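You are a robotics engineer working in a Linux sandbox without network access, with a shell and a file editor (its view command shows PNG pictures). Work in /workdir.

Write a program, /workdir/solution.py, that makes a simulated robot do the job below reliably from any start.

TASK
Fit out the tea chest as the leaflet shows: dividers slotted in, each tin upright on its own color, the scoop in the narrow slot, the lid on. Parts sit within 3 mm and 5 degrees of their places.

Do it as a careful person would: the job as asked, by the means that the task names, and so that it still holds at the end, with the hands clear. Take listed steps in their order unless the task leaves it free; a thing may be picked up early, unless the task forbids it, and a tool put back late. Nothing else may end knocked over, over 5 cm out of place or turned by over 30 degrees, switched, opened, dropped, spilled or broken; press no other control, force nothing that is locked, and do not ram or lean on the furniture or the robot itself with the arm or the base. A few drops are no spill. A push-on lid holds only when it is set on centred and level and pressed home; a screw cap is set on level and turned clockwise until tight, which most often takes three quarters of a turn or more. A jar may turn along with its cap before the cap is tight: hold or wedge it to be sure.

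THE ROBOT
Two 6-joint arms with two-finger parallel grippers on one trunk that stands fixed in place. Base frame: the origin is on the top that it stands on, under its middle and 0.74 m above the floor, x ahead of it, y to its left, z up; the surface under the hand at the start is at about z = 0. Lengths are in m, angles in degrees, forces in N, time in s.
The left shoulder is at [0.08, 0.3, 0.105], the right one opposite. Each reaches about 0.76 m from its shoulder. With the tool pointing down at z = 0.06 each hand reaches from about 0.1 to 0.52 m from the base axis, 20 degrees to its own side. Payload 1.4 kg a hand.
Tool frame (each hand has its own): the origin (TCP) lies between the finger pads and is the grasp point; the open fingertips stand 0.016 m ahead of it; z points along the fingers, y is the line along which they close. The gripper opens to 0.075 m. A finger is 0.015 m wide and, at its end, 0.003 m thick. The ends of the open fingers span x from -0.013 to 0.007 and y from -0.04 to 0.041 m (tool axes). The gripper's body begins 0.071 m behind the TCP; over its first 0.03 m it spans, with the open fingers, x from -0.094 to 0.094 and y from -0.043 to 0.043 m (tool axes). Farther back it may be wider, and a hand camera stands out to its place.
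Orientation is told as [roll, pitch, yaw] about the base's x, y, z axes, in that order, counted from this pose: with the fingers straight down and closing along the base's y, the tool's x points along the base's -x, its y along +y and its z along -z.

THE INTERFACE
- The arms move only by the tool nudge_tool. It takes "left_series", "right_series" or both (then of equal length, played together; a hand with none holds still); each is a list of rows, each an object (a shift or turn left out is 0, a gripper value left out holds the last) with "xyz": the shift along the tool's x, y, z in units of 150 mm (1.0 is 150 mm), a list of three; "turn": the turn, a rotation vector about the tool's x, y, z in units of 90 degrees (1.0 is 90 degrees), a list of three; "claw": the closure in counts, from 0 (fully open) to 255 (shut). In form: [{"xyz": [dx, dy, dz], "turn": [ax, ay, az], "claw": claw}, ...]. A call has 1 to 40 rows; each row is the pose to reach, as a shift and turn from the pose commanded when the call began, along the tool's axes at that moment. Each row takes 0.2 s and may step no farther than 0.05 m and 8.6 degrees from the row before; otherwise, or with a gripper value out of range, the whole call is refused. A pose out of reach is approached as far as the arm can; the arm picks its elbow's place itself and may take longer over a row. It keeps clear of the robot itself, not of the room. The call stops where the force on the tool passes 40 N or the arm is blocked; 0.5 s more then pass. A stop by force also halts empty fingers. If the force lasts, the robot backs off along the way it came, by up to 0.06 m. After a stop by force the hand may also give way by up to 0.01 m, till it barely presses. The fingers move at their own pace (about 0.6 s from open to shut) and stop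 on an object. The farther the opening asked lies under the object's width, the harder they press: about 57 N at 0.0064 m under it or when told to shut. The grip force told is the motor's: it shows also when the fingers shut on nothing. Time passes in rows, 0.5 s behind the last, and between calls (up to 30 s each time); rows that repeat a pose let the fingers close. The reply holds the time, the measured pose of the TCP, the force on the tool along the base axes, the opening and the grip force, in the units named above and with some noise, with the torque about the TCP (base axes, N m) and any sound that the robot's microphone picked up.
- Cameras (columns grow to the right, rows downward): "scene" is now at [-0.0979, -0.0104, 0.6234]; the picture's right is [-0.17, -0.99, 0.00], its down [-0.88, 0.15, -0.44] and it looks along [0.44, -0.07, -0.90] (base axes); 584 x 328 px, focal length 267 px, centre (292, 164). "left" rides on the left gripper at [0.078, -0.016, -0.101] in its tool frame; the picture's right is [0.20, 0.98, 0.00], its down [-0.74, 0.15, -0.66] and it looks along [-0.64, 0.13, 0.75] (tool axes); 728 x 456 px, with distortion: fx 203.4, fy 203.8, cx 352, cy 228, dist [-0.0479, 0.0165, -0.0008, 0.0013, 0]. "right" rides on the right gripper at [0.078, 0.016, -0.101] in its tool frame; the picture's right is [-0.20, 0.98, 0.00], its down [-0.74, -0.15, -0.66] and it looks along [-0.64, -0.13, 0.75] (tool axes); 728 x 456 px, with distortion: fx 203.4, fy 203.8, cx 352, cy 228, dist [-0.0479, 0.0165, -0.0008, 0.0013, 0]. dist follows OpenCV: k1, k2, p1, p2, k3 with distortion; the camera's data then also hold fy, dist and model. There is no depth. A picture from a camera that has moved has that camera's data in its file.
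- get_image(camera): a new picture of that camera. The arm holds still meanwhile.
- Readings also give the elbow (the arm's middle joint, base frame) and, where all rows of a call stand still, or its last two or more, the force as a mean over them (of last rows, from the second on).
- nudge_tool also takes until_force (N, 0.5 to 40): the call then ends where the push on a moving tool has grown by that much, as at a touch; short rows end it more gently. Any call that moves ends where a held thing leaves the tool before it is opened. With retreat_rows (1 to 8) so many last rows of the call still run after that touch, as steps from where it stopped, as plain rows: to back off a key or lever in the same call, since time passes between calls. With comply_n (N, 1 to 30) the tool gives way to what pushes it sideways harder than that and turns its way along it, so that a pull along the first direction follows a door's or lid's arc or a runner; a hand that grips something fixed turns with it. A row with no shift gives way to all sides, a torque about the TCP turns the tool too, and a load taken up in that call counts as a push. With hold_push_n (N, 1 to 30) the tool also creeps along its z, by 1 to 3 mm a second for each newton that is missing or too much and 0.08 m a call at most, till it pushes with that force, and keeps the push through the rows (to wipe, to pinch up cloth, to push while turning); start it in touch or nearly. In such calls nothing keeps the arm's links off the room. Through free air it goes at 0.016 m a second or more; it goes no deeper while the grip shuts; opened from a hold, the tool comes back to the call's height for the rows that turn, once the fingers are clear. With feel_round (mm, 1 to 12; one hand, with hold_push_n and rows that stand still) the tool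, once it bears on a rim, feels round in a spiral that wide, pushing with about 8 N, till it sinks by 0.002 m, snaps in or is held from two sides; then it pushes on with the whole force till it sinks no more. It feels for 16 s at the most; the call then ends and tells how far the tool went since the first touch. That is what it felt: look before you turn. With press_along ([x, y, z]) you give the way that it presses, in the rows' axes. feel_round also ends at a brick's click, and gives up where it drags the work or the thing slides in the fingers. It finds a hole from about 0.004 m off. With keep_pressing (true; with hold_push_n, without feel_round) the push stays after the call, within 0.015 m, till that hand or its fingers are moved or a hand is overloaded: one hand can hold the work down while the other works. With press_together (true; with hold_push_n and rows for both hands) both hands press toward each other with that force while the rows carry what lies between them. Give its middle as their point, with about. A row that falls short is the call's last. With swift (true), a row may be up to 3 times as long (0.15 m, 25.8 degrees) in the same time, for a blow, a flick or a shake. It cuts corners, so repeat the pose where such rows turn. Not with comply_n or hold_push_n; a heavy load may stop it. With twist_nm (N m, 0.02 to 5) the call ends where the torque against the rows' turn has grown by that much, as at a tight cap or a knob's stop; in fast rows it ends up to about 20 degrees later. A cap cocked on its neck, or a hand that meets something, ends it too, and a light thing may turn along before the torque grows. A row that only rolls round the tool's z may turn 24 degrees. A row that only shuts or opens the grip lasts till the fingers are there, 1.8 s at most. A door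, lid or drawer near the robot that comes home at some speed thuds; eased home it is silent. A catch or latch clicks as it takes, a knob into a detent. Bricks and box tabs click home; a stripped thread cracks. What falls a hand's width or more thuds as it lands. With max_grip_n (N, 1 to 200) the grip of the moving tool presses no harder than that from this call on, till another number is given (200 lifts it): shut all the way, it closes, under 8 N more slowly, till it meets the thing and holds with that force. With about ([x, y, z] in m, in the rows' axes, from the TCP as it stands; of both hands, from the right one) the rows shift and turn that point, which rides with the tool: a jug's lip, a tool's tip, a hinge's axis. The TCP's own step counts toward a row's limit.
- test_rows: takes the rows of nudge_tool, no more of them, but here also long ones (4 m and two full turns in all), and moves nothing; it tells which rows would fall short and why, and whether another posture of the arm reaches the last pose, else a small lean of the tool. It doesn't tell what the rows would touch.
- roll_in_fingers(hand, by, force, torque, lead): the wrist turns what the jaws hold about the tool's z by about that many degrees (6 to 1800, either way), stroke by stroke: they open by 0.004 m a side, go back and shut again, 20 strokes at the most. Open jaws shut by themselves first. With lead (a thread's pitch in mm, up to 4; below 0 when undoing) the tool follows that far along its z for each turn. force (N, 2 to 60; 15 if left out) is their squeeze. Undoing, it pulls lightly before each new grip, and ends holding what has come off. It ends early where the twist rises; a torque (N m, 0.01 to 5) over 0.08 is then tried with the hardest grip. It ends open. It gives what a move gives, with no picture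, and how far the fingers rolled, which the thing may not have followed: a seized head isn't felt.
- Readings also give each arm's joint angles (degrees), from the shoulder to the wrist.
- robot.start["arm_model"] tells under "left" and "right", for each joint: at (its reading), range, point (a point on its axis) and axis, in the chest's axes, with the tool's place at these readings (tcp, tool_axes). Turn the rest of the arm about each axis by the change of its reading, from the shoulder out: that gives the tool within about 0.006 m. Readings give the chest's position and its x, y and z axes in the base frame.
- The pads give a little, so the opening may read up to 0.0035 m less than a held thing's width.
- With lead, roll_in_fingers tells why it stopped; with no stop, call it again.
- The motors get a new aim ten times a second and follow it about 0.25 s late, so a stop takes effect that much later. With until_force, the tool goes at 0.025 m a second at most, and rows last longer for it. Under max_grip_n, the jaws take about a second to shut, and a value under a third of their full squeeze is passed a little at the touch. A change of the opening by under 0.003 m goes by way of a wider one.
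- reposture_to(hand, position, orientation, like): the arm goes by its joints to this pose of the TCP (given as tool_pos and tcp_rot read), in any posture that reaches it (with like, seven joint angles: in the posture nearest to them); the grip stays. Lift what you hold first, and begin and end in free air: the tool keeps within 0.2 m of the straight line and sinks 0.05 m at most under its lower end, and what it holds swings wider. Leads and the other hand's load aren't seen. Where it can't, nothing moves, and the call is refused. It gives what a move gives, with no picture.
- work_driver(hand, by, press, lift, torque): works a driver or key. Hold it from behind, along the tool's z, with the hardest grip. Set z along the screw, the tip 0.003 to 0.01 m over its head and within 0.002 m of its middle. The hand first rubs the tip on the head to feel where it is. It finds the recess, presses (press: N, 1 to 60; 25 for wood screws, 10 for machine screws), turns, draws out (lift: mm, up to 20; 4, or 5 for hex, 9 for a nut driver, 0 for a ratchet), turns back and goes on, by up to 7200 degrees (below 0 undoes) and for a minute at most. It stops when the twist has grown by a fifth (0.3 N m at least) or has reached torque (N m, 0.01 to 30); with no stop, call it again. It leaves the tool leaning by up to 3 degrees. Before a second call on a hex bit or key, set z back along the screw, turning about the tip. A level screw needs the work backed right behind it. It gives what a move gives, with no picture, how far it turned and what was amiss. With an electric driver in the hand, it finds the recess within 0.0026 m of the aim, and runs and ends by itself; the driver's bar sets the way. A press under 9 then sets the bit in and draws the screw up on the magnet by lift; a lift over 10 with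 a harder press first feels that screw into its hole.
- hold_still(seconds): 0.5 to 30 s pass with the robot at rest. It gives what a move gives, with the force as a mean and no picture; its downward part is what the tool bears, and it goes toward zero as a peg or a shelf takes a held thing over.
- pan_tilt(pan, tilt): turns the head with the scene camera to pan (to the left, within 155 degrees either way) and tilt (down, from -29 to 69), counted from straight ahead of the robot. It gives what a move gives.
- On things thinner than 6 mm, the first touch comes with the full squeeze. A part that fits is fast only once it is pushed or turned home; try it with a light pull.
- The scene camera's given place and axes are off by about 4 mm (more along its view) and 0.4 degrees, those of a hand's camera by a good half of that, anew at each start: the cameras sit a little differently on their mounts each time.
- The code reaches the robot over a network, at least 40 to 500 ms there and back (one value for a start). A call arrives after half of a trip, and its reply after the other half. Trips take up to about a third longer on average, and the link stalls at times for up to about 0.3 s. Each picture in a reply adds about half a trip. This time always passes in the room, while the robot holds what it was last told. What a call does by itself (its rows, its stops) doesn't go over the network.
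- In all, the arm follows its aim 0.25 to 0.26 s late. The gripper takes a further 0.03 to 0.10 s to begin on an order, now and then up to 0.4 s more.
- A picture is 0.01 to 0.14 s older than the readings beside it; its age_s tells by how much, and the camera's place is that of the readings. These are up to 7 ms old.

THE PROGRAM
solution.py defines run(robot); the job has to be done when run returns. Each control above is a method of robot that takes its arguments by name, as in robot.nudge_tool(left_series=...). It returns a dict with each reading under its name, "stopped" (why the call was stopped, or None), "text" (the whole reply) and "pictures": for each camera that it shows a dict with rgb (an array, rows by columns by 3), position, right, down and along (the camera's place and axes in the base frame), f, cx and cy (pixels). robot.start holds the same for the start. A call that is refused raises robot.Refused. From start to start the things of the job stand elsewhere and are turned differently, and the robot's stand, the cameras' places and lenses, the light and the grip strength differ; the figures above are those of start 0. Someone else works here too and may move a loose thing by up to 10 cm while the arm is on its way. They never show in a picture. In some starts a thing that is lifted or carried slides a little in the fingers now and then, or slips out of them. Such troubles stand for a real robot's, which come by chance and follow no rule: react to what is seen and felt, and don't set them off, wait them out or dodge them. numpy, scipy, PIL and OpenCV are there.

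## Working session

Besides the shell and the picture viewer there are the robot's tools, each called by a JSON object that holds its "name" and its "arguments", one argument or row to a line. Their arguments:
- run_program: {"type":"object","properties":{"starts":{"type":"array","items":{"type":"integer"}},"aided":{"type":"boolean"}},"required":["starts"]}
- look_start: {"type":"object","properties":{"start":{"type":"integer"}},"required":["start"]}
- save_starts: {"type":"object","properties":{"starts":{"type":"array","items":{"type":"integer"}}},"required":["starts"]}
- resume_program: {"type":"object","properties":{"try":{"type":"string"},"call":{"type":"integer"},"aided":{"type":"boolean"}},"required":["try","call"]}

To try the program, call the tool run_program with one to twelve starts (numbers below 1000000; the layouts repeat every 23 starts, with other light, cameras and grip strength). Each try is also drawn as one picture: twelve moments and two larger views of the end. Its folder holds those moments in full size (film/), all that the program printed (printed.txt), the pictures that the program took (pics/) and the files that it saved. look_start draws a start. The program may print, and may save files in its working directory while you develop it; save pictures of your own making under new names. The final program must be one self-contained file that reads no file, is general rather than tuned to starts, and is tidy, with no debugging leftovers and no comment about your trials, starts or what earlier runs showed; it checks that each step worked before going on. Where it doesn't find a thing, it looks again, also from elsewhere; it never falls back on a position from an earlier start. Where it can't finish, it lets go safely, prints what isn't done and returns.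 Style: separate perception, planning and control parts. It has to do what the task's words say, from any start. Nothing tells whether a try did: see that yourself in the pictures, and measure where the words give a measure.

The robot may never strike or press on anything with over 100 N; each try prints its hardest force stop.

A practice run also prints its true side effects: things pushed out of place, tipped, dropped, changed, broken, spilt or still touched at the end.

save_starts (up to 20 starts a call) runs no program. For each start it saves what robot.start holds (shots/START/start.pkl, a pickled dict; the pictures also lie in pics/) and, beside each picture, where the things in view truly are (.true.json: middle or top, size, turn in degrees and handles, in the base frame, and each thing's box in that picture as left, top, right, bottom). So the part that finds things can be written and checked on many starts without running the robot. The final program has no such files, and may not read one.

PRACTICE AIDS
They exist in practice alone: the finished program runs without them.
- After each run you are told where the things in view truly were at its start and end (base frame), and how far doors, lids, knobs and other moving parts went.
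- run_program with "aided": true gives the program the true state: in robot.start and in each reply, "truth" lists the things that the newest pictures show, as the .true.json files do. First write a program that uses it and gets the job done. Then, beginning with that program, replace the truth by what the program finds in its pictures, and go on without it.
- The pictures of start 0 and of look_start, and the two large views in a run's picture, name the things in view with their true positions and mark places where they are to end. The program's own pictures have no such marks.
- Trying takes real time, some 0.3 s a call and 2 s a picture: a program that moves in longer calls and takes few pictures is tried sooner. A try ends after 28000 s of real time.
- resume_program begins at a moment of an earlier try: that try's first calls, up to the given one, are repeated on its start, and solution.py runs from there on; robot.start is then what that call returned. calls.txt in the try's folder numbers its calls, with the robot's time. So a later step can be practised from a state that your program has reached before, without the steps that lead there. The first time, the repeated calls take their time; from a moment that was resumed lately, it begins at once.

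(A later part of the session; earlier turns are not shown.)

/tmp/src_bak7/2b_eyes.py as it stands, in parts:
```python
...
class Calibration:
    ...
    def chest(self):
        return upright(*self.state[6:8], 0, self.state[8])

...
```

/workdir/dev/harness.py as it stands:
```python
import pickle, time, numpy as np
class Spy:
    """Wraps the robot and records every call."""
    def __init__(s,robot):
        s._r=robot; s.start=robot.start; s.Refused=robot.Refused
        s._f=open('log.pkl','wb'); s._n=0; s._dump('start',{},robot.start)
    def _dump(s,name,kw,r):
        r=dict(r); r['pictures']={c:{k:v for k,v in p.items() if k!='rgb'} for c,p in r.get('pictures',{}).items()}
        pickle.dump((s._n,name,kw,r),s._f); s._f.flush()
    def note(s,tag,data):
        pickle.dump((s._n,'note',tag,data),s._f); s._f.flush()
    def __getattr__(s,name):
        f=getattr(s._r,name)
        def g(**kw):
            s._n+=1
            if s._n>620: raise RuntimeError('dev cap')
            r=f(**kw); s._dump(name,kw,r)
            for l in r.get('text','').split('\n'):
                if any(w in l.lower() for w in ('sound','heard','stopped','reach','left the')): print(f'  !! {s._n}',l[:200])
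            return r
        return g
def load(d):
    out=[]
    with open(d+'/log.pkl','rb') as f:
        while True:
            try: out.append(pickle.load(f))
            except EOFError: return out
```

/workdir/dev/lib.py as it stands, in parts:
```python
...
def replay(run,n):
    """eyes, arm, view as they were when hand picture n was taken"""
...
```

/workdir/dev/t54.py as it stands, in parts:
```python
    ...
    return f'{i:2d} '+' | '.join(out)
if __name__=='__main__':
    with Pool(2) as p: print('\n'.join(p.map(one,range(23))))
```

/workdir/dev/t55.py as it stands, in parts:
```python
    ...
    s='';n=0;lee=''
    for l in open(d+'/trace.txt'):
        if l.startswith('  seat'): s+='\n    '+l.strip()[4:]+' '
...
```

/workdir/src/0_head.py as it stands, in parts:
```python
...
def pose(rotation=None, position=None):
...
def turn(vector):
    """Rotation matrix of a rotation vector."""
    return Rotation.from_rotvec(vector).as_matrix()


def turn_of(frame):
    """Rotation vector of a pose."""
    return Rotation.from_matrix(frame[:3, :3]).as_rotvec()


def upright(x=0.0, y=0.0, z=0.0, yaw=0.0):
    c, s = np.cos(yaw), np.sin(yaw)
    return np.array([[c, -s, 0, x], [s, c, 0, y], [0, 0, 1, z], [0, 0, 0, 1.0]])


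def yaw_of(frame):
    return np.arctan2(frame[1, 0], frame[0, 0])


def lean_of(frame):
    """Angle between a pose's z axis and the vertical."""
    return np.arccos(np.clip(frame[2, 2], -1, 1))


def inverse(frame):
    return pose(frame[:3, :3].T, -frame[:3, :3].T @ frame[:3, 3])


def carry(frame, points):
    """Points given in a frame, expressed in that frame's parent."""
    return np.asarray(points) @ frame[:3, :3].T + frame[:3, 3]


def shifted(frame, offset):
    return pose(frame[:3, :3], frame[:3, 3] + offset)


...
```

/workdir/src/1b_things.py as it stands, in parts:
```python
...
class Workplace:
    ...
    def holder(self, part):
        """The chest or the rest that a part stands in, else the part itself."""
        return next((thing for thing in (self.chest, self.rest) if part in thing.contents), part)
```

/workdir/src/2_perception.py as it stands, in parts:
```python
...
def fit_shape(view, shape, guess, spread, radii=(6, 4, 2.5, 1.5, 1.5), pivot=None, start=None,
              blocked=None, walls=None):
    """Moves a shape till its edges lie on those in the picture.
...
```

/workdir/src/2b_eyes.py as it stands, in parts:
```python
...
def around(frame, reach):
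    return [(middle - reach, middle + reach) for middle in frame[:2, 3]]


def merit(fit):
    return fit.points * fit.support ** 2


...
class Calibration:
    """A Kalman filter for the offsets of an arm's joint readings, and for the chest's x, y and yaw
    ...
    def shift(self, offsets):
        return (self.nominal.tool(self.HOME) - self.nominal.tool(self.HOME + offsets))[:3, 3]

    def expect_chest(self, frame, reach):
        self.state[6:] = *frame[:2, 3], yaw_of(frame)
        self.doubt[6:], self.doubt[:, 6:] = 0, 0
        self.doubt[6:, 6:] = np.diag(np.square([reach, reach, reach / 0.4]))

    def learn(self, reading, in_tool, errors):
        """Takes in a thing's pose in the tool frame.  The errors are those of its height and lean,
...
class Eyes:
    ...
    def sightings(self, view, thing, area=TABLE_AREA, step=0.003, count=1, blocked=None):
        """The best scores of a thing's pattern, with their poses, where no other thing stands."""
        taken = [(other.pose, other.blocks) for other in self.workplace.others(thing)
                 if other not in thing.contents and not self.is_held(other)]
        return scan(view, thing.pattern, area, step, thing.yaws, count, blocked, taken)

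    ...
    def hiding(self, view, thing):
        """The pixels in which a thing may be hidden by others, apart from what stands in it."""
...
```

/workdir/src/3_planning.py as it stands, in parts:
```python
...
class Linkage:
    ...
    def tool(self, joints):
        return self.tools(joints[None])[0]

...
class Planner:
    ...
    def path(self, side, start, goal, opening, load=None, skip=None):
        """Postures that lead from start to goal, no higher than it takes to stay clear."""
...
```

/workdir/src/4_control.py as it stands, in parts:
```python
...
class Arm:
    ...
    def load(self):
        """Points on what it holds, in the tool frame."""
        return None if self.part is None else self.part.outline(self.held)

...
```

View /workdir/view/a.png

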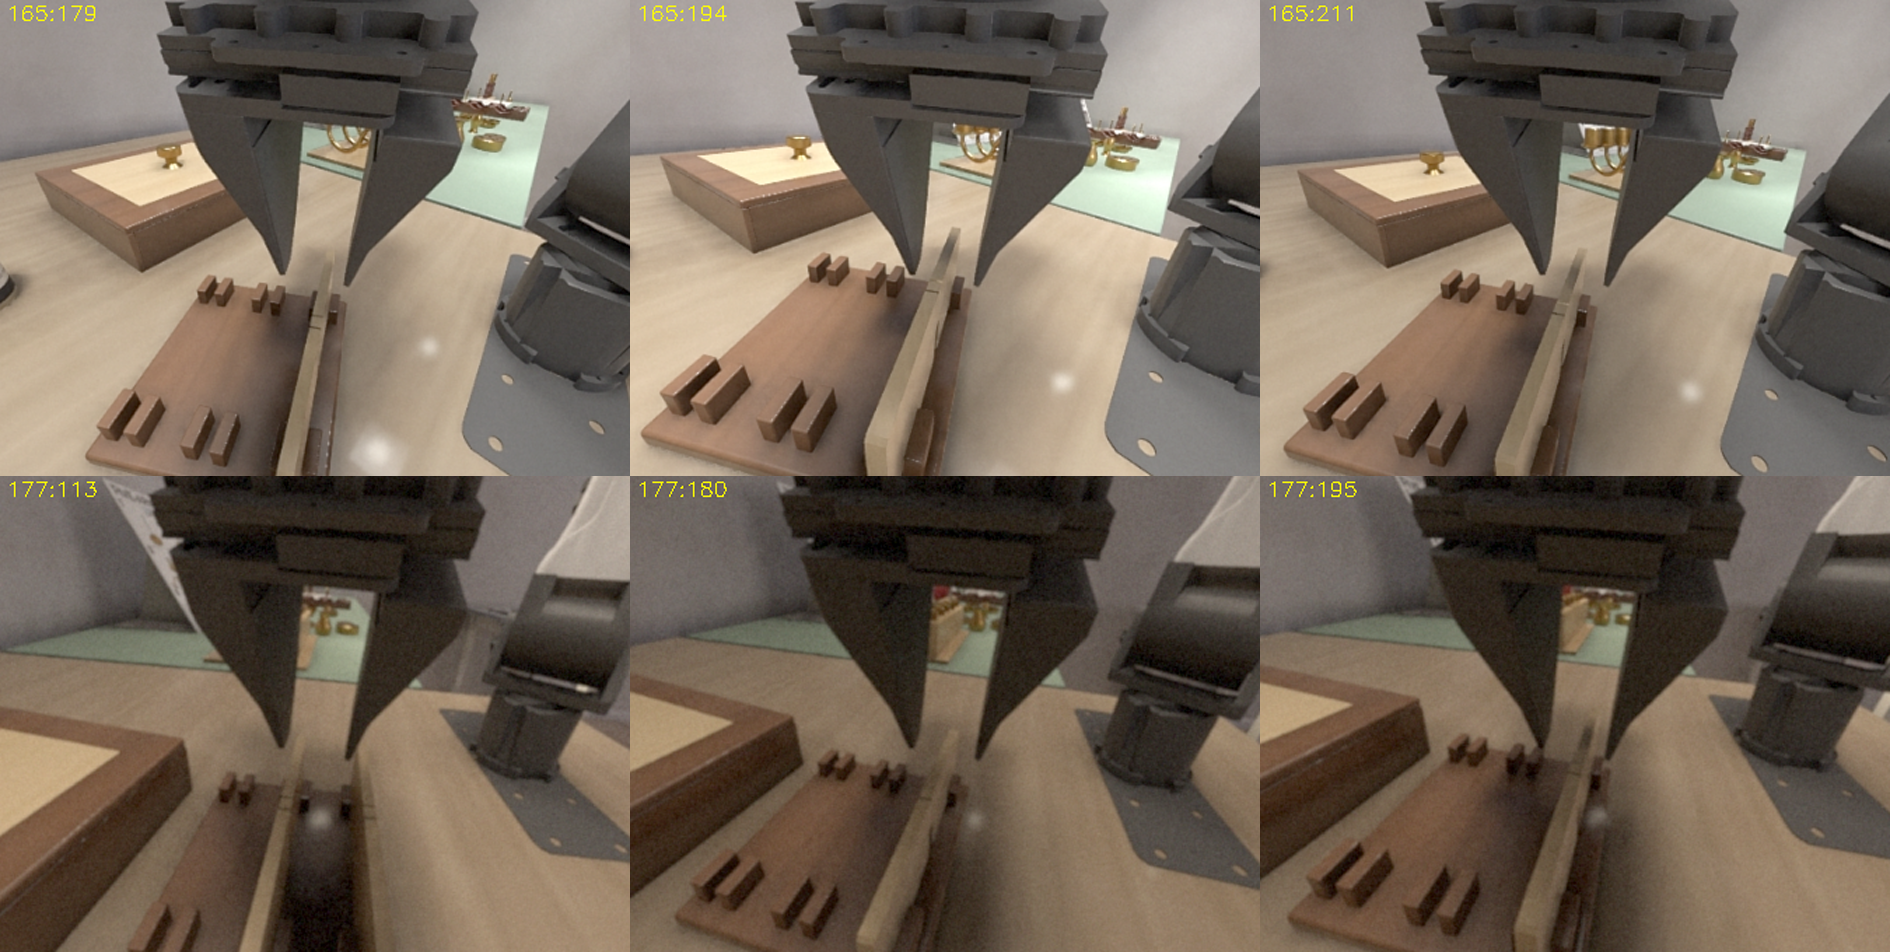

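```bash
cd /workdir/dev; cat pf.py; cat > t56.py <<'E'
"""benchmark of the looks at the rest: pseudo truth by many starts"""
from lib import *
import re,io,contextlib,os
from multiprocessing import Pool
def cases():
    out=[]
    for d in sorted(glob.glob('/workdir/runs/03[78]*')+glob.glob('/workdir/runs/04[23]*')):
        for l in open(d+'/trace.txt'):
            m=re.match(r'\s+\[(\d+)\] divider rest r0 sup ([\d.]+)',l)
            if m and os.path.exists(f'{d}/ov/{m[1]}.pkl'): out.append((d.split('/')[-1],int(m[1]),float(m[2])))
    return out
def truth(c):
    e,a,v=replay(c[0],c[1]); r=e.workplace.rest; b=e.hiding(v,r); rng=np.random.default_rng(0)
    G=[r.pose]+[f for s,f in e.sightings(v,r,around(r.pose,0.13),0.002,3,b)]
    G+=[g@o for g in G[:2] for o in r.lookalikes]
    best=None
    for k in range(70):
        g=G[k%len(G)] if k%2 else G[0]
        if k>45: g=best.pose
        f=fit_shape(v,r.shape,g@pose(turn(rng.normal(size=3)*DEG),rng.normal(size=3)*[.007,.003,.005]),FREELY,blocked=b)
        if best is None or merit(f)>merit(best): best=f
    return c,best.pose,best.support,int(best.points),-np.degrees(np.arcsin(a.tool[2,0])),a.width,inverse(r.pose)@best.pose
if __name__=='__main__':
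    C=cases(); print(len(C))
    with Pool(2) as p: R=p.map(truth,C)
    pickle.dump(R,open('/tmp/rest_truth.pkl','wb'))
    for c,T,s,n,t,w,d in R:
        if s<0.6 or t>22: print(c,f'{s:.2f} {n} tilt {t:.0f} w {w}',(d[:3,3]*1000).round(1),np.degrees(turn_of(d)).round(1))
E
time python3 t56.py
```

```text
import glob,os
def run_dir(run): return sorted(glob.glob(f'/workdir/runs/{run}*'))[0]
def names(run): return sorted(int(os.path.basename(f)[:-4]) for f in glob.glob(run_dir(run)+'/ov/*.pkl'))
def pic_file(run,n):
    fs=[f for f in glob.glob(run_dir(run)+'/pics/*.png') if 'scene' not in f and not os.path.basename(f).startswith('000_')]
    fs.sort(key=lambda f:int(os.path.basename(f).split('_')[0]))
    return fs[names(run).index(int(n))]
316
('037_start81', 40, 0.29) 0.55 173 tilt 12 w 0.0282 [-56.   -7.9   4.6] [-0.5 -1.   5.7]
('038_start70', 14, 0.23) 0.50 369 tilt -0 w 0.0284 [-10.7   6.6   3.6] [  3.3   6.2 179.7]
('038_start81', 13, 0.45) 0.53 409 tilt 11 w 0.0283 [2.5 5.6 5.2] [  -0.2    0.5 -179.7]
('038_start85', 13, 0.53) 0.77 540 tilt 24 w 0.0281 [8.9 1.1 2.9] [ 1.4  0.8 -2.2]
('038_start85', 15, 0.69) 0.70 496 tilt 24 w 0.0281 [-0.1  0.3  1. ] [0.1 0.5 0.1]
('038_start85', 18, 0.75) 0.75 382 tilt 24 w 0.0039 [-0.1  2.3 -0.2] [-0.1  0.4 -0.2]
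('038_start85', 42, 0.33) 0.67 335 tilt 24 w 0.0281 [1.7 0.5 0.5] [-1.9  0.7  2.6]
('038_start85', 44, 0.71) 0.71 354 tilt 24 w 0.0281 [-0.1 -0.1  0. ] [-0.   0.   0.1]
('038_start85', 47, 0.65) 0.65 232 tilt 24 w 0.0043 [-0.3  0.1 -0.1] [0.2 0.2 0. ]
('038_start85', 73, 0.62) 0.72 248 tilt 23 w 0.0281 [-0.5 -1.4  5.3] [-0.9  0.3  3.1]
('038_start85', 75, 0.61) 0.72 240 tilt 24 w 0.0281 [ 2.2 -0.   4.1] [-1.1  0.8  0.2]
('038_start85', 78, 0.57) 0.75 153 tilt 24 w 0.0043 [ 2.6 -0.3  1.7] [-0.6  1.1  0.2]
('038_start90', 177, 0.56) 0.60 142 tilt 6 w 0.0041 [-2.4  0.2  1.2] [-0.7 -1.9 -0.9]
('038_start91', 43, 0.56) 0.58 168 tilt -0 w 0.004 [-0.2 -0.4  0.4] [-0.2 -0.5  0.1]
('043_start165', 115, 0.16) 0.49 194 tilt 24 w 0.0281 [-0.5 20.6  9. ] [  0.5  -0.2 178.4]
('043_start165', 117, 0.35) 0.60 263 tilt 18 w 0.0281 [-0.5  0.2  7.3] [-0.1 -0.3 -0.2]
('043_start165', 124, 0.56) 0.57 232 tilt 17 w 0.004 [2.3 2.  3.1] [ 0.4 -0.8  0.4]
('043_start165', 192, 0.52) 0.82 274 tilt 24 w 0.0281 [-1.1  0.1  9.6] [-0.6  0.  -1. ]
('043_start165', 194, 0.39) 0.75 257 tilt 24 w 0.0281 [-1.6 -0.1  9.6] [-0.8 -0.6 -0.1]
('043_start165', 207, 0.52) 0.80 269 tilt 24 w 0.0281 [-2.2 -0.9  9.2] [-0.9  0.1 -0.9]
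('043_start165', 209, 0.4) 0.77 253 tilt 24 w 0.0281 [ 8.5 -0.5  8.9] [-0.8 -0.4 -0.2]
('043_start165', 211, 0.58) 0.80 277 tilt 24 w 0.0281 [ 0.4 -0.3  6.9] [-0.8  0.9  0. ]
('043_start165', 214, 0.49) 0.71 151 tilt 24 w 0.004 [0.3 0.2 8.3] [-1.4  0.4  0.4]
('043_start169', 172, 0.51) 0.58 138 tilt 5 w 0.0042 [ 0.6 -0.8 -0.8] [-0.4 -0.2  0. ]
('043_start177', 13, 0.27) 0.65 469 tilt 24 w 0.0282 [-0.1 -1.9  3.1] [ 1.2  1.  -2.4]
('043_start177', 15, 0.63) 0.65 461 tilt 24 w 0.0282 [0.3 0.1 1. ] [ 0.2  0.6 -0.1]
('043_start177', 18, 0.68) 0.69 352 tilt 24 w 0.0042 [-0.1 -0.7 -0. ] [ 0.2  0.7 -0.4]
('043_start177', 113, 0.2) 0.40 145 tilt 24 w 0.0279 [-36.1 130.1 -25.6] [-10.5  -0.7   0.4]
('043_start177', 126, 0.33) 0.63 264 tilt 24 w 0.0279 [ -3.3 -43.8   6.8] [  -0.    -1.2 -179.8]
('043_start177', 128, 0.54) 0.57 261 tilt 23 w 0.0279 [0.5 0.2 6. ] [-0.7 -0.1  0. ]
('043_start177', 131, 0.4) 0.54 173 tilt 24 w 0.0042 [-0.3 -0.1  5.9] [-0.8  0.1  0.1]
('043_start177', 180, 0.27) 0.63 211 tilt 23 w 0.0282 [2.7 3.3 8.8] [-0.7 -0.2 -2.1]
('043_start177', 193, 0.44) 0.64 206 tilt 24 w 0.0282 [-2.7 -4.9  9.1] [-0.6 -0.5 -1.4]
('043_start177', 195, 0.51) 0.63 213 tilt 24 w 0.0282 [-2.1 -3.6  8.3] [-0.9 -0.9 -0.5]
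('043_start177', 198, 0.41) 0.57 116 tilt 24 w 0.0042 [-0.4 -4.3 11. ] [-1.8 -1.1 -0. ]
real	4m13.764s
user	8m15.455s
sys	0m0.494s
```

```bash
cd /workdir/dev; cat > t57.py <<'E'
"""collects the inputs of the calibration from the traces"""
from lib import *
import re,os
from multiprocessing import Pool
def nums(s): return np.array([float(x) for x in s.split()])
def one(d):
    looks={}; order=[]; lastn=None
    for l in open(d+'/trace.txt'):
        m=re.match(r'\s+\[(\d+)\] (.+?) r([\d.]+) sup ([\d.]+) n (\d+) d \[(.*?)\] \[(.*?)\]',l)
        if m:
            k=(int(m[1]),m[2]); me=int(m[5])*float(m[4])**2; lastn=k
            if k not in looks: order.append(k)
            if k not in looks or me>looks[k]['me']: looks[k]=dict(me=me,sup=float(m[4]),d=pose(turn(nums(m[7])*DEG),nums(m[6])/1000),tag='')
        elif lastn and re.match(r'\s+(ends|near end|sink|centre|line|PLACED|width|SETBACK|blind)',l):
            looks[lastn]['tag']=looks[lastn]['tag'] or l.split()[0]
    out=[]
    for n,name in order:
        f=f'{d}/ov/{n:03d}.pkl'
        if not os.path.exists(f): continue
        e,s,p=pickle.load(open(f,'rb')); a=e.arms[s]; w=e.workplace
        t=[t for t in (w.chest,w.rest,*w.parts) if t.name==name][0]
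        if t.pose is None or w.holder(t) is not t: continue
        L=looks[n,name]
        out.append(dict(n=n,side=s,name=name,reading=a.reading,in_tool=inverse(a.tool)@t.pose@L['d'],sup=L['sup'],tag=L['tag'],errors=t.errors,held=a.part is not None,chest=w.chest.pose,width=a.width))
    return d.split('/')[-1],out
if __name__=='__main__':
    with Pool(2) as p: R=dict(p.map(one,sorted(glob.glob('/workdir/runs/03[78]*')+glob.glob('/workdir/runs/04[3]*'))))
    pickle.dump(R,open('/tmp/looks.pkl','wb')); print({k[-2:]:len(v) for k,v in R.items()})
E
python3 t57.py; cat > t58.py <<'E'
from lib import *
from multiprocessing import Pool
R=pickle.load(open('/tmp/looks.pkl','rb'))
D0=Calibration.DRIFT.copy()
def ev(cfg):
    scale,skip,runs=cfg; G={}
    for k,L in R.items():
        if not k.startswith(runs): continue
        C={s:Calibration(s) for s in (1,-1)}; last={}
        for s in C: C[s].expect_chest(next(l['chest'] for l in L if l['chest'] is not None),0.012)
        for l in L:
            if l['sup']<0.6: continue
            c=C[l['side']]; ch=np.abs(l['reading']-last.get(l['side'],l['reading']+9)).max()/DEG
            seen=c.linkage.tool(l['reading']+c.offsets)@l['in_tool']
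            contact=l['tag'] in('ends','near','sink','centre')
            if ch<400 and not contact and 'divider' not in l['name'].replace('divider rest','') and l['name']!='scoop':
                kind='chest' if l['name']=='chest' else 'rest' if 'rest' in l['name'] else 'tin' if 'tin' in l['name'] else 'lid'
                G.setdefault((kind,'far' if ch>15 else 'near'),[]).append([seen[2,3]*1000,lean_of(seen)/DEG, np.hypot(*(carry(seen,RIM*Z)[:2]-c.state[6:8]))*1000 if kind=='chest' else 0])
            if contact and skip: continue
            c.DRIFT=D0.copy(); c.DRIFT[:6,:6]*=1+(min(ch,60)/scale)**2
            c.learn(l['reading'],l['in_tool'],l['errors']); last[l['side']]=l['reading']
    return f'{cfg}\n'+'\n'.join(f'   {k[0]:5s} {k[1]:4s} n {len(v):4d} z rms {np.sqrt(np.mean(np.square(v),0))[0]:.2f} p98 {np.percentile(np.abs(v),98,axis=0)[0]:.1f} lean rms {np.sqrt(np.mean(np.square(v),0))[1]:.2f} xy med {np.median(v,0)[2]:.1f}' for k,v in sorted(G.items()) if k[0]!='lid')
with Pool(2) as p: print('\n'.join(p.map(ev,[(s,k,r) for r in ('03','043') for s,k in ((1e3,0),(1e3,1),(20,1),(8,1))])))
E
time python3 t58.py
```

```text
{'76': 109, '77': 100, '78': 124, '79': 110, '80': 114, '81': 113, '82': 148, '83': 117, '70': 207, '84': 127, '85': 58, '86': 130, '87': 135, '88': 138, '89': 108, '90': 194, '91': 78, '62': 104, '65': 117, '69': 111, '71': 107, '72': 102}
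(1000.0, 0, '03')
   chest far  n  240 z rms 2.06 p98 6.5 lean rms 0.96 xy med 1.5
   chest near n  788 z rms 0.97 p98 2.4 lean rms 0.29 xy med 0.5
   rest  far  n   37 z rms 3.23 p98 5.9 lean rms 2.21 xy med 0.0
   rest  near n  115 z rms 2.09 p98 5.1 lean rms 0.81 xy med 0.0
   tin   far  n  115 z rms 2.08 p98 4.5 lean rms 1.00 xy med 0.0
   tin   near n  246 z rms 1.51 p98 3.6 lean rms 0.84 xy med 0.0
(1000.0, 1, '03')
   chest far  n  252 z rms 2.02 p98 6.0 lean rms 0.95 xy med 1.4
   chest near n  776 z rms 1.01 p98 2.4 lean rms 0.30 xy med 0.5
   rest  far  n   37 z rms 3.05 p98 5.4 lean rms 2.16 xy med 0.0
   rest  near n  115 z rms 1.95 p98 4.8 lean rms 0.78 xy med 0.0
   tin   far  n  115 z rms 2.10 p98 4.8 lean rms 1.03 xy med 0.0
   tin   near n  246 z rms 1.50 p98 3.5 lean rms 0.86 xy med 0.0
(20, 1, '03')
   chest far  n  252 z rms 2.16 p98 7.3 lean rms 1.02 xy med 1.5
   chest near n  776 z rms 0.97 p98 2.4 lean rms 0.28 xy med 0.5
   rest  far  n   37 z rms 3.15 p98 5.7 lean rms 2.17 xy med 0.0
   rest  near n  115 z rms 1.87 p98 4.6 lean rms 0.75 xy med 0.0
   tin   far  n  115 z rms 2.11 p98 4.7 lean rms 1.06 xy med 0.0
   tin   near n  246 z rms 1.35 p98 3.1 lean rms 0.80 xy med 0.0
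(8, 1, '03')
   chest far  n  252 z rms 2.34 p98 7.8 lean rms 1.13 xy med 1.9
   chest near n  776 z rms 0.90 p98 2.3 lean rms 0.27 xy med 0.5
   rest  far  n   37 z rms 3.37 p98 6.1 lean rms 2.20 xy med 0.0
   rest  near n  115 z rms 1.71 p98 4.0 lean rms 0.94 xy med 0.0
   tin   far  n  115 z rms 2.16 p98 5.0 lean rms 1.10 xy med 0.0
   tin   near n  246 z rms 1.19 p98 3.2 lean rms 0.67 xy med 0.0
(1000.0, 0, '043')
   chest far  n   27 z rms 2.27 p98 4.9 lean rms 1.07 xy med 4.0
   chest near n  377 z rms 1.13 p98 2.4 lean rms 0.34 xy med 0.9
   rest  far  n   14 z rms 6.86 p98 9.9 lean rms 1.48 xy med 0.0
   rest  near n   40 z rms 3.24 p98 7.4 lean rms 0.85 xy med 0.0
(1000.0, 1, '043')
   chest far  n   31 z rms 2.23 p98 4.8 lean rms 1.03 xy med 3.8
   chest near n  373 z rms 1.18 p98 2.3 lean rms 0.36 xy med 1.1
   rest  far  n   14 z rms 5.84 p98 9.4 lean rms 1.37 xy med 0.0
   rest  near n   40 z rms 2.82 p98 7.0 lean rms 0.81 xy med 0.0
(20, 1, '043')
   chest far  n   31 z rms 2.29 p98 4.8 lean rms 1.10 xy med 4.0
   chest near n  373 z rms 1.12 p98 2.2 lean rms 0.35 xy med 1.1
   rest  far  n   14 z rms 6.15 p98 9.6 lean rms 1.42 xy med 0.0
   rest  near n   40 z rms 2.62 p98 6.3 lean rms 0.77 xy med 0.0
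(8, 1, '043')
   chest far  n   31 z rms 2.40 p98 4.8 lean rms 1.17 xy med 4.4
   chest near n  373 z rms 1.01 p98 2.1 lean rms 0.34 xy med 1.1
   rest  far  n   14 z rms 6.95 p98 9.8 lean rms 1.48 xy med 0.0
   rest  near n   40 z rms 2.27 p98 4.9 lean rms 0.87 xy med 0.0
real	0m16.618s
user	0m30.741s
sys	0m0.212s
```

```bash
cd /workdir/dev; cat > t59.py <<'E'
from lib import *
from multiprocessing import Pool
R=pickle.load(open('/tmp/looks.pkl','rb'))
def regs(q):
    s=np.sin(q[1]); f=np.sin(q[1]+q[2]-13.76*DEG); h=np.sin(q[1:4].sum())
    M=np.zeros((6,4)); M[1,0]=s-0.3; M[2,1]=f-0.9; M[3,2]=h; M[2,3]=q[2]-1.8
    return M
class Cal(Calibration):
    def __init__(s,side,sg,mean):
        super().__init__(side); s.state=np.r_[s.state,np.radians(mean)]; d=np.zeros((13,13)); d[:9,:9]=s.doubt; d[9:,9:]=np.diag(np.radians(sg)**2); s.doubt=d
        D=np.zeros((13,13)); D[:9,:9]=Calibration.DRIFT; s.DRIFT=D
    def expect_chest(self, frame, reach):
        self.state[6:9] = *frame[:2, 3], yaw_of(frame)
        self.doubt[6:9], self.doubt[:, 6:9] = 0, 0
        self.doubt[6:9, 6:9] = np.diag(np.square([reach, reach, reach / 0.4]))
    def seen(s,q,T,st=None):
        st=s.state if st is None else st
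        return shifted(s.nominal.tool(q+st[:6]+regs(q)@st[9:]),s.shift(st[:6]+regs(s.HOME)@st[9:]))@T
    def learn(self, reading, in_tool, errors):
        def misfit(state):
            seen = self.seen(reading,in_tool,state)
            yaw = yaw_of(upright(yaw=-state[8]) @ seen)
            return np.r_[seen[2, 3], seen[:2, 2], carry(seen, RIM * Z)[:2] - state[6:8], yaw][:len(noise)]
        noise = np.diag(np.repeat(errors, [1, 2, 2, 1][:len(errors)]) ** 2)
        self.doubt += self.DRIFT
        for _ in range(2):
            now = misfit(self.state)
            slopes = np.array([misfit(self.state + 1e-4 * unit) - now for unit in np.eye(13)]).T / 1e-4
            spread = slopes @ self.doubt @ slopes.T + noise
            if now[3:] @ np.linalg.solve(spread[3:, 3:], now[3:]) < 18:
                gain = self.doubt @ slopes.T @ np.linalg.inv(spread)
                self.state = self.state - gain @ now
                self.doubt -= gain @ slopes @ self.doubt
                break
            self.expect_chest(self.seen(reading,in_tool), 0.1)
def ev(cfg):
    sg,mean,skip=cfg; G={}; fin=[]
    for k,L in R.items():
        C={s:Cal(s,sg,mean) for s in (1,-1)}; last={}
        for s in C: C[s].expect_chest(next(l['chest'] for l in L if l['chest'] is not None),0.012)
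        for l in L:
            if l['sup']<0.6: continue
            c=C[l['side']]; ch=np.abs(l['reading']-last.get(l['side'],l['reading']+9)).max()/DEG
            seen=c.seen(l['reading'],l['in_tool'])
            contact=l['tag'] in('ends','near','sink','centre')
            if ch<400 and not contact and 'divider' not in l['name'].replace('divider rest','') and l['name']!='scoop':
                kind='chest' if l['name']=='chest' else 'rest' if 'rest' in l['name'] else 'tin' if 'tin' in l['name'] else 'lid'
                G.setdefault((k[:2],kind,'far' if ch>15 else 'near'),[]).append([seen[2,3]*1000,lean_of(seen)/DEG, np.hypot(*(carry(seen,RIM*Z)[:2]-c.state[6:8]))*1000 if kind=='chest' else 0])
            if contact and skip: continue
            c.learn(l['reading'],l['in_tool'],l['errors']); last[l['side']]=l['reading']
        if k<'04': fin+=[np.degrees(c.state[9:]) for s,c in C.items() if sum(l['side']==s for l in L)>30]
    return f'{cfg} final {np.mean(fin,0).round(2)} sd {np.std(fin,0).round(2)}\n'+'\n'.join(f'   {k[0]} {k[1]:5s} n {len(v):4d} z mean {np.mean(v,0)[0]:.1f} rms {np.sqrt(np.mean(np.square(v),0))[0]:.2f} p98 {np.percentile(np.abs(v),98,axis=0)[0]:.1f} lean rms {np.sqrt(np.mean(np.square(v),0))[1]:.2f} xy med {np.median(v,0)[2]:.1f}' for k,v in sorted(G.items()) if k[1]!='lid' and k[2]=='far')
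if __name__=='__main__':
  with Pool(2) as p: print('\n'.join(p.map(ev,[((0,0,0,0),(0,0,0,0),1),((2,0,0,0),(0,0,0,0),1),((2,2,2,0),(0,0,0,0),1),((2,2,2,1),(0,0,0,0),1)])))
E
time python3 t59.py
```

```text
((0, 0, 0, 0), (0, 0, 0, 0), 1) final [0. 0. 0. 0.] sd [0. 0. 0. 0.]
   03 chest n  252 z mean 0.6 rms 2.02 p98 6.0 lean rms 0.95 xy med 1.4
   03 rest  n   37 z mean 2.6 rms 3.05 p98 5.4 lean rms 2.16 xy med 0.0
   03 tin   n  115 z mean 1.1 rms 2.10 p98 4.8 lean rms 1.03 xy med 0.0
   04 chest n   31 z mean 1.6 rms 2.23 p98 4.8 lean rms 1.03 xy med 3.8
   04 rest  n   14 z mean 4.4 rms 5.84 p98 9.4 lean rms 1.37 xy med 0.0
((2, 0, 0, 0), (0, 0, 0, 0), 1) final [0.84 0.   0.   0.  ] sd [0.61 0.   0.   0.  ]
   03 chest n  252 z mean 0.6 rms 2.06 p98 6.4 lean rms 0.94 xy med 1.4
   03 rest  n   37 z mean 2.0 rms 2.23 p98 3.9 lean rms 2.18 xy med 0.0
   03 tin   n  115 z mean 0.6 rms 1.91 p98 4.2 lean rms 1.04 xy med 0.0
   04 chest n   31 z mean 1.6 rms 2.49 p98 5.6 lean rms 0.80 xy med 3.1
   04 rest  n   14 z mean 2.9 rms 3.66 p98 6.3 lean rms 1.88 xy med 0.0
((2, 2, 2, 0), (0, 0, 0, 0), 1) final [ 0.81 -0.01 -0.41  0.  ] sd [0.53 2.57 2.72 0.  ]
   03 chest n  252 z mean 0.5 rms 1.95 p98 5.7 lean rms 0.94 xy med 1.5
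   03 rest  n   37 z mean 2.0 rms 2.23 p98 3.7 lean rms 2.16 xy med 0.0
   03 tin   n  115 z mean 0.5 rms 1.87 p98 4.1 lean rms 1.09 xy med 0.0
   04 chest n   31 z mean 1.6 rms 2.52 p98 5.6 lean rms 0.79 xy med 3.1
   04 rest  n   14 z mean 2.8 rms 3.58 p98 6.4 lean rms 1.88 xy med 0.0
((2, 2, 2, 1), (0, 0, 0, 0), 1) final [ 1.21  0.75 -0.5   0.61] sd [0.83 2.64 2.74 0.54]
   03 chest n  252 z mean 0.6 rms 1.95 p98 5.1 lean rms 0.94 xy med 1.4
   03 rest  n   37 z mean 1.5 rms 1.91 p98 3.8 lean rms 2.13 xy med 0.0
   03 tin   n  115 z mean 0.3 rms 1.87 p98 4.1 lean rms 1.06 xy med 0.0
   04 chest n   31 z mean 1.4 rms 2.45 p98 5.5 lean rms 0.69 xy med 3.0
   04 rest  n   14 z mean 0.9 rms 2.13 p98 4.4 lean rms 1.46 xy med 0.0
real	0m16.569s
user	0m31.918s
sys	0m0.112s
```

```bash
cd /workdir/dev; cat > t60.py <<'E'
from t59 import *
with Pool(2) as p: print('\n'.join(p.map(ev,[((0,0,0,0),m,k) for m,k in (((0.9,0,0,0),1),((1.3,0,0,0),1),((1.3,0,0,0.6),1),((1.3,0.75,-0.5,0.6),1),((1.6,0,0,0.6),1),((1.3,0,0,0.6),0))])))
E
time python3 t60.py
```

```text
((0, 0, 0, 0), (0.9, 0, 0, 0), 1) final [0.9 0.  0.  0. ] sd [0. 0. 0. 0.]
   03 chest n  252 z mean 0.6 rms 1.96 p98 6.2 lean rms 0.92 xy med 1.4
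   03 rest  n   37 z mean 2.2 rms 2.63 p98 4.5 lean rms 2.19 xy med 0.0
   03 tin   n  115 z mean 0.5 rms 1.74 p98 3.7 lean rms 1.03 xy med 0.0
   04 chest n   31 z mean 1.5 rms 1.95 p98 3.9 lean rms 0.76 xy med 2.4
   04 rest  n   14 z mean 3.7 rms 5.25 p98 8.5 lean rms 1.36 xy med 0.0
((0, 0, 0, 0), (1.3, 0, 0, 0), 1) final [1.3 0.  0.  0. ] sd [0. 0. 0. 0.]
   03 chest n  252 z mean 0.6 rms 1.97 p98 6.3 lean rms 0.95 xy med 1.6
   03 rest  n   37 z mean 2.1 rms 2.46 p98 4.1 lean rms 2.23 xy med 0.0
   03 tin   n  115 z mean 0.2 rms 1.81 p98 4.1 lean rms 1.07 xy med 0.0
   04 chest n   31 z mean 1.4 rms 1.88 p98 3.8 lean rms 0.70 xy med 2.6
   04 rest  n   14 z mean 3.4 rms 5.02 p98 8.0 lean rms 1.41 xy med 0.0
((0, 0, 0, 0), (1.3, 0, 0, 0.6), 1) final [1.3 0.  0.  0.6] sd [0. 0. 0. 0.]
   03 chest n  252 z mean 0.6 rms 1.95 p98 5.4 lean rms 0.89 xy med 1.3
   03 rest  n   37 z mean 2.0 rms 2.38 p98 4.3 lean rms 2.17 xy med 0.0
   03 tin   n  115 z mean 0.3 rms 1.79 p98 4.1 lean rms 1.01 xy med 0.0
   04 chest n   31 z mean 1.4 rms 1.88 p98 3.9 lean rms 0.77 xy med 3.0
   04 rest  n   14 z mean 3.2 rms 4.66 p98 7.9 lean rms 1.31 xy med 0.0
((0, 0, 0, 0), (1.3, 0.75, -0.5, 0.6), 1) final [ 1.3   0.75 -0.5   0.6 ] sd [0. 0. 0. 0.]
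   03 chest n  252 z mean 0.6 rms 1.95 p98 5.4 lean rms 0.90 xy med 1.5
   03 rest  n   37 z mean 1.9 rms 2.35 p98 4.3 lean rms 2.18 xy med 0.0
   03 tin   n  115 z mean 0.4 rms 1.85 p98 4.8 lean rms 1.03 xy med 0.0
   04 chest n   31 z mean 1.3 rms 1.87 p98 3.9 lean rms 0.76 xy med 3.0
   04 rest  n   14 z mean 3.1 rms 4.63 p98 7.9 lean rms 1.32 xy med 0.0
((0, 0, 0, 0), (1.6, 0, 0, 0.6), 1) final [1.6 0.  0.  0.6] sd [0. 0. 0. 0.]
   03 chest n  252 z mean 0.6 rms 1.95 p98 5.3 lean rms 0.90 xy med 1.3
   03 rest  n   37 z mean 1.9 rms 2.27 p98 4.0 lean rms 2.19 xy med 0.0
   03 tin   n  115 z mean 0.1 rms 1.84 p98 3.9 lean rms 1.02 xy med 0.0
   04 chest n   31 z mean 1.3 rms 1.80 p98 3.5 lean rms 0.69 xy med 3.0
   04 rest  n   14 z mean 3.0 rms 4.47 p98 7.6 lean rms 1.32 xy med 0.0
((0, 0, 0, 0), (1.3, 0, 0, 0.6), 0) final [1.3 0.  0.  0.6] sd [0. 0. 0. 0.]
   03 chest n  240 z mean 0.8 rms 1.98 p98 5.8 lean rms 0.90 xy med 1.3
   03 rest  n   37 z mean 2.0 rms 2.49 p98 4.6 lean rms 2.23 xy med 0.0
   03 tin   n  115 z mean 0.4 rms 1.79 p98 4.1 lean rms 0.97 xy med 0.0
   04 chest n   27 z mean 1.4 rms 1.95 p98 4.0 lean rms 0.77 xy med 2.7
   04 rest  n   14 z mean 3.2 rms 5.30 p98 8.3 lean rms 1.41 xy med 0.0
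real	0m27.650s
user	0m51.947s
sys	0m0.148s
```

```bash
cd /workdir/dev; sed -e 's/np.zeros((13,13))/np.zeros((15,15))/g; s/np.eye(13)/np.eye(15)/' t59.py | python3 -c "
import sys,re
s=sys.stdin.read()
i=s.index('def regs'); j=s.index('class Cal')
s=s[:i]+'def regs(q): return np.diag(q-Calibration.HOME)\n'+s[j:]
s=s[:s.index('if __name__')]
s+='''
if __name__=='__main__':
  m=(0,1,0.4,0,0,0)
  with Pool(2) as p: print('\\\\n'.join(p.map(ev,[((0,.8,.6,0,0,0),m,0),((0,1.5,1,0,0,0),m,0),((0,1.5,1,2,0,0),m,0),((0.5,1.5,1,2,0,0),m,0),((0.5,1.5,1,2,2,1),m,0),((0.5,1.5,1,2,2,1),m,1)])))
'''
open('t61.py','w').write(s)"; time python3 t61.py
```

```text
((0, 0.8, 0.6, 0, 0, 0), (0, 1, 0.4, 0, 0, 0), 0) final [0.   1.09 0.51 0.   0.   0.  ] sd [0.   0.7  0.43 0.   0.   0.  ]
   03 chest n  240 z mean 0.6 rms 1.94 p98 5.1 lean rms 0.95 xy med 1.4
   03 rest  n   37 z mean 1.6 rms 1.95 p98 3.9 lean rms 2.21 xy med 0.0
   03 tin   n  115 z mean 0.2 rms 1.99 p98 4.8 lean rms 0.98 xy med 0.0
   04 chest n   27 z mean 1.5 rms 2.17 p98 4.6 lean rms 0.62 xy med 2.8
   04 rest  n   14 z mean 1.1 rms 2.54 p98 5.1 lean rms 1.52 xy med 0.0
((0, 1.5, 1, 0, 0, 0), (0, 1, 0.4, 0, 0, 0), 0) final [0.   1.09 0.51 0.   0.   0.  ] sd [0.   0.74 0.45 0.   0.   0.  ]
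   03 chest n  240 z mean 0.6 rms 2.00 p98 5.1 lean rms 0.95 xy med 1.4
   03 rest  n   37 z mean 1.5 rms 1.92 p98 4.0 lean rms 2.21 xy med 0.0
   03 tin   n  115 z mean 0.2 rms 2.10 p98 5.2 lean rms 0.99 xy med 0.0
   04 chest n   27 z mean 1.6 rms 2.30 p98 4.9 lean rms 0.67 xy med 2.8
   04 rest  n   14 z mean 0.9 rms 2.43 p98 4.9 lean rms 1.54 xy med 0.0
((0, 1.5, 1, 2, 0, 0), (0, 1, 0.4, 0, 0, 0), 0) final [0.   1.06 0.59 0.67 0.   0.  ] sd [0.   0.66 0.56 1.22 0.   0.  ]
   03 chest n  240 z mean 0.6 rms 1.94 p98 4.9 lean rms 0.99 xy med 1.5
   03 rest  n   37 z mean 1.4 rms 1.83 p98 4.2 lean rms 2.21 xy med 0.0
   03 tin   n  115 z mean 0.2 rms 2.00 p98 4.6 lean rms 1.02 xy med 0.0
   04 chest n   27 z mean 1.5 rms 2.24 p98 4.9 lean rms 0.65 xy med 2.4
   04 rest  n   14 z mean 0.7 rms 2.24 p98 4.5 lean rms 1.53 xy med 0.0
((0.5, 1.5, 1, 2, 0, 0), (0, 1, 0.4, 0, 0, 0), 0) final [-0.15  1.06  0.59  0.68  0.    0.  ] sd [0.49 0.65 0.57 1.23 0.   0.  ]
   03 chest n  240 z mean 0.6 rms 1.94 p98 4.9 lean rms 0.99 xy med 1.5
   03 rest  n   37 z mean 1.4 rms 1.83 p98 4.2 lean rms 2.21 xy med 0.0
   03 tin   n  115 z mean 0.2 rms 2.01 p98 4.7 lean rms 1.03 xy med 0.0
   04 chest n   27 z mean 1.5 rms 2.24 p98 4.9 lean rms 0.64 xy med 3.2
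   04 rest  n   14 z mean 0.8 rms 2.25 p98 4.5 lean rms 1.52 xy med 0.0
((0.5, 1.5, 1, 2, 2, 1), (0, 1, 0.4, 0, 0, 0), 0) final [-0.11  1.05  0.59  0.69  0.48  0.05] sd [0.43 0.63 0.56 1.26 0.96 0.24]
   03 chest n  240 z mean 0.6 rms 1.95 p98 4.9 lean rms 0.99 xy med 1.6
   03 rest  n   37 z mean 1.5 rms 1.86 p98 4.2 lean rms 2.21 xy med 0.0
   03 tin   n  115 z mean 0.2 rms 2.02 p98 4.7 lean rms 1.02 xy med 0.0
   04 chest n   27 z mean 1.5 rms 2.24 p98 4.9 lean rms 0.70 xy med 3.4
   04 rest  n   14 z mean 0.9 rms 2.24 p98 4.5 lean rms 1.52 xy med 0.0
((0.5, 1.5, 1, 2, 2, 1), (0, 1, 0.4, 0, 0, 0), 1) final [ 0.07  1.16  0.7   0.54 -0.1   0.04] sd [0.3  0.74 0.57 1.45 0.85 0.19]
   03 chest n  252 z mean 0.5 rms 1.91 p98 4.9 lean rms 0.98 xy med 1.3
   03 rest  n   37 z mean 1.4 rms 1.81 p98 3.9 lean rms 2.16 xy med 0.0
   03 tin   n  115 z mean 0.2 rms 2.02 p98 4.8 lean rms 1.04 xy med 0.0
   04 chest n   31 z mean 1.2 rms 2.11 p98 4.8 lean rms 0.66 xy med 3.8
   04 rest  n   14 z mean 0.8 rms 1.89 p98 4.1 lean rms 1.40 xy med 0.0
real	0m30.456s
user	0m57.516s
sys	0m0.118s
```

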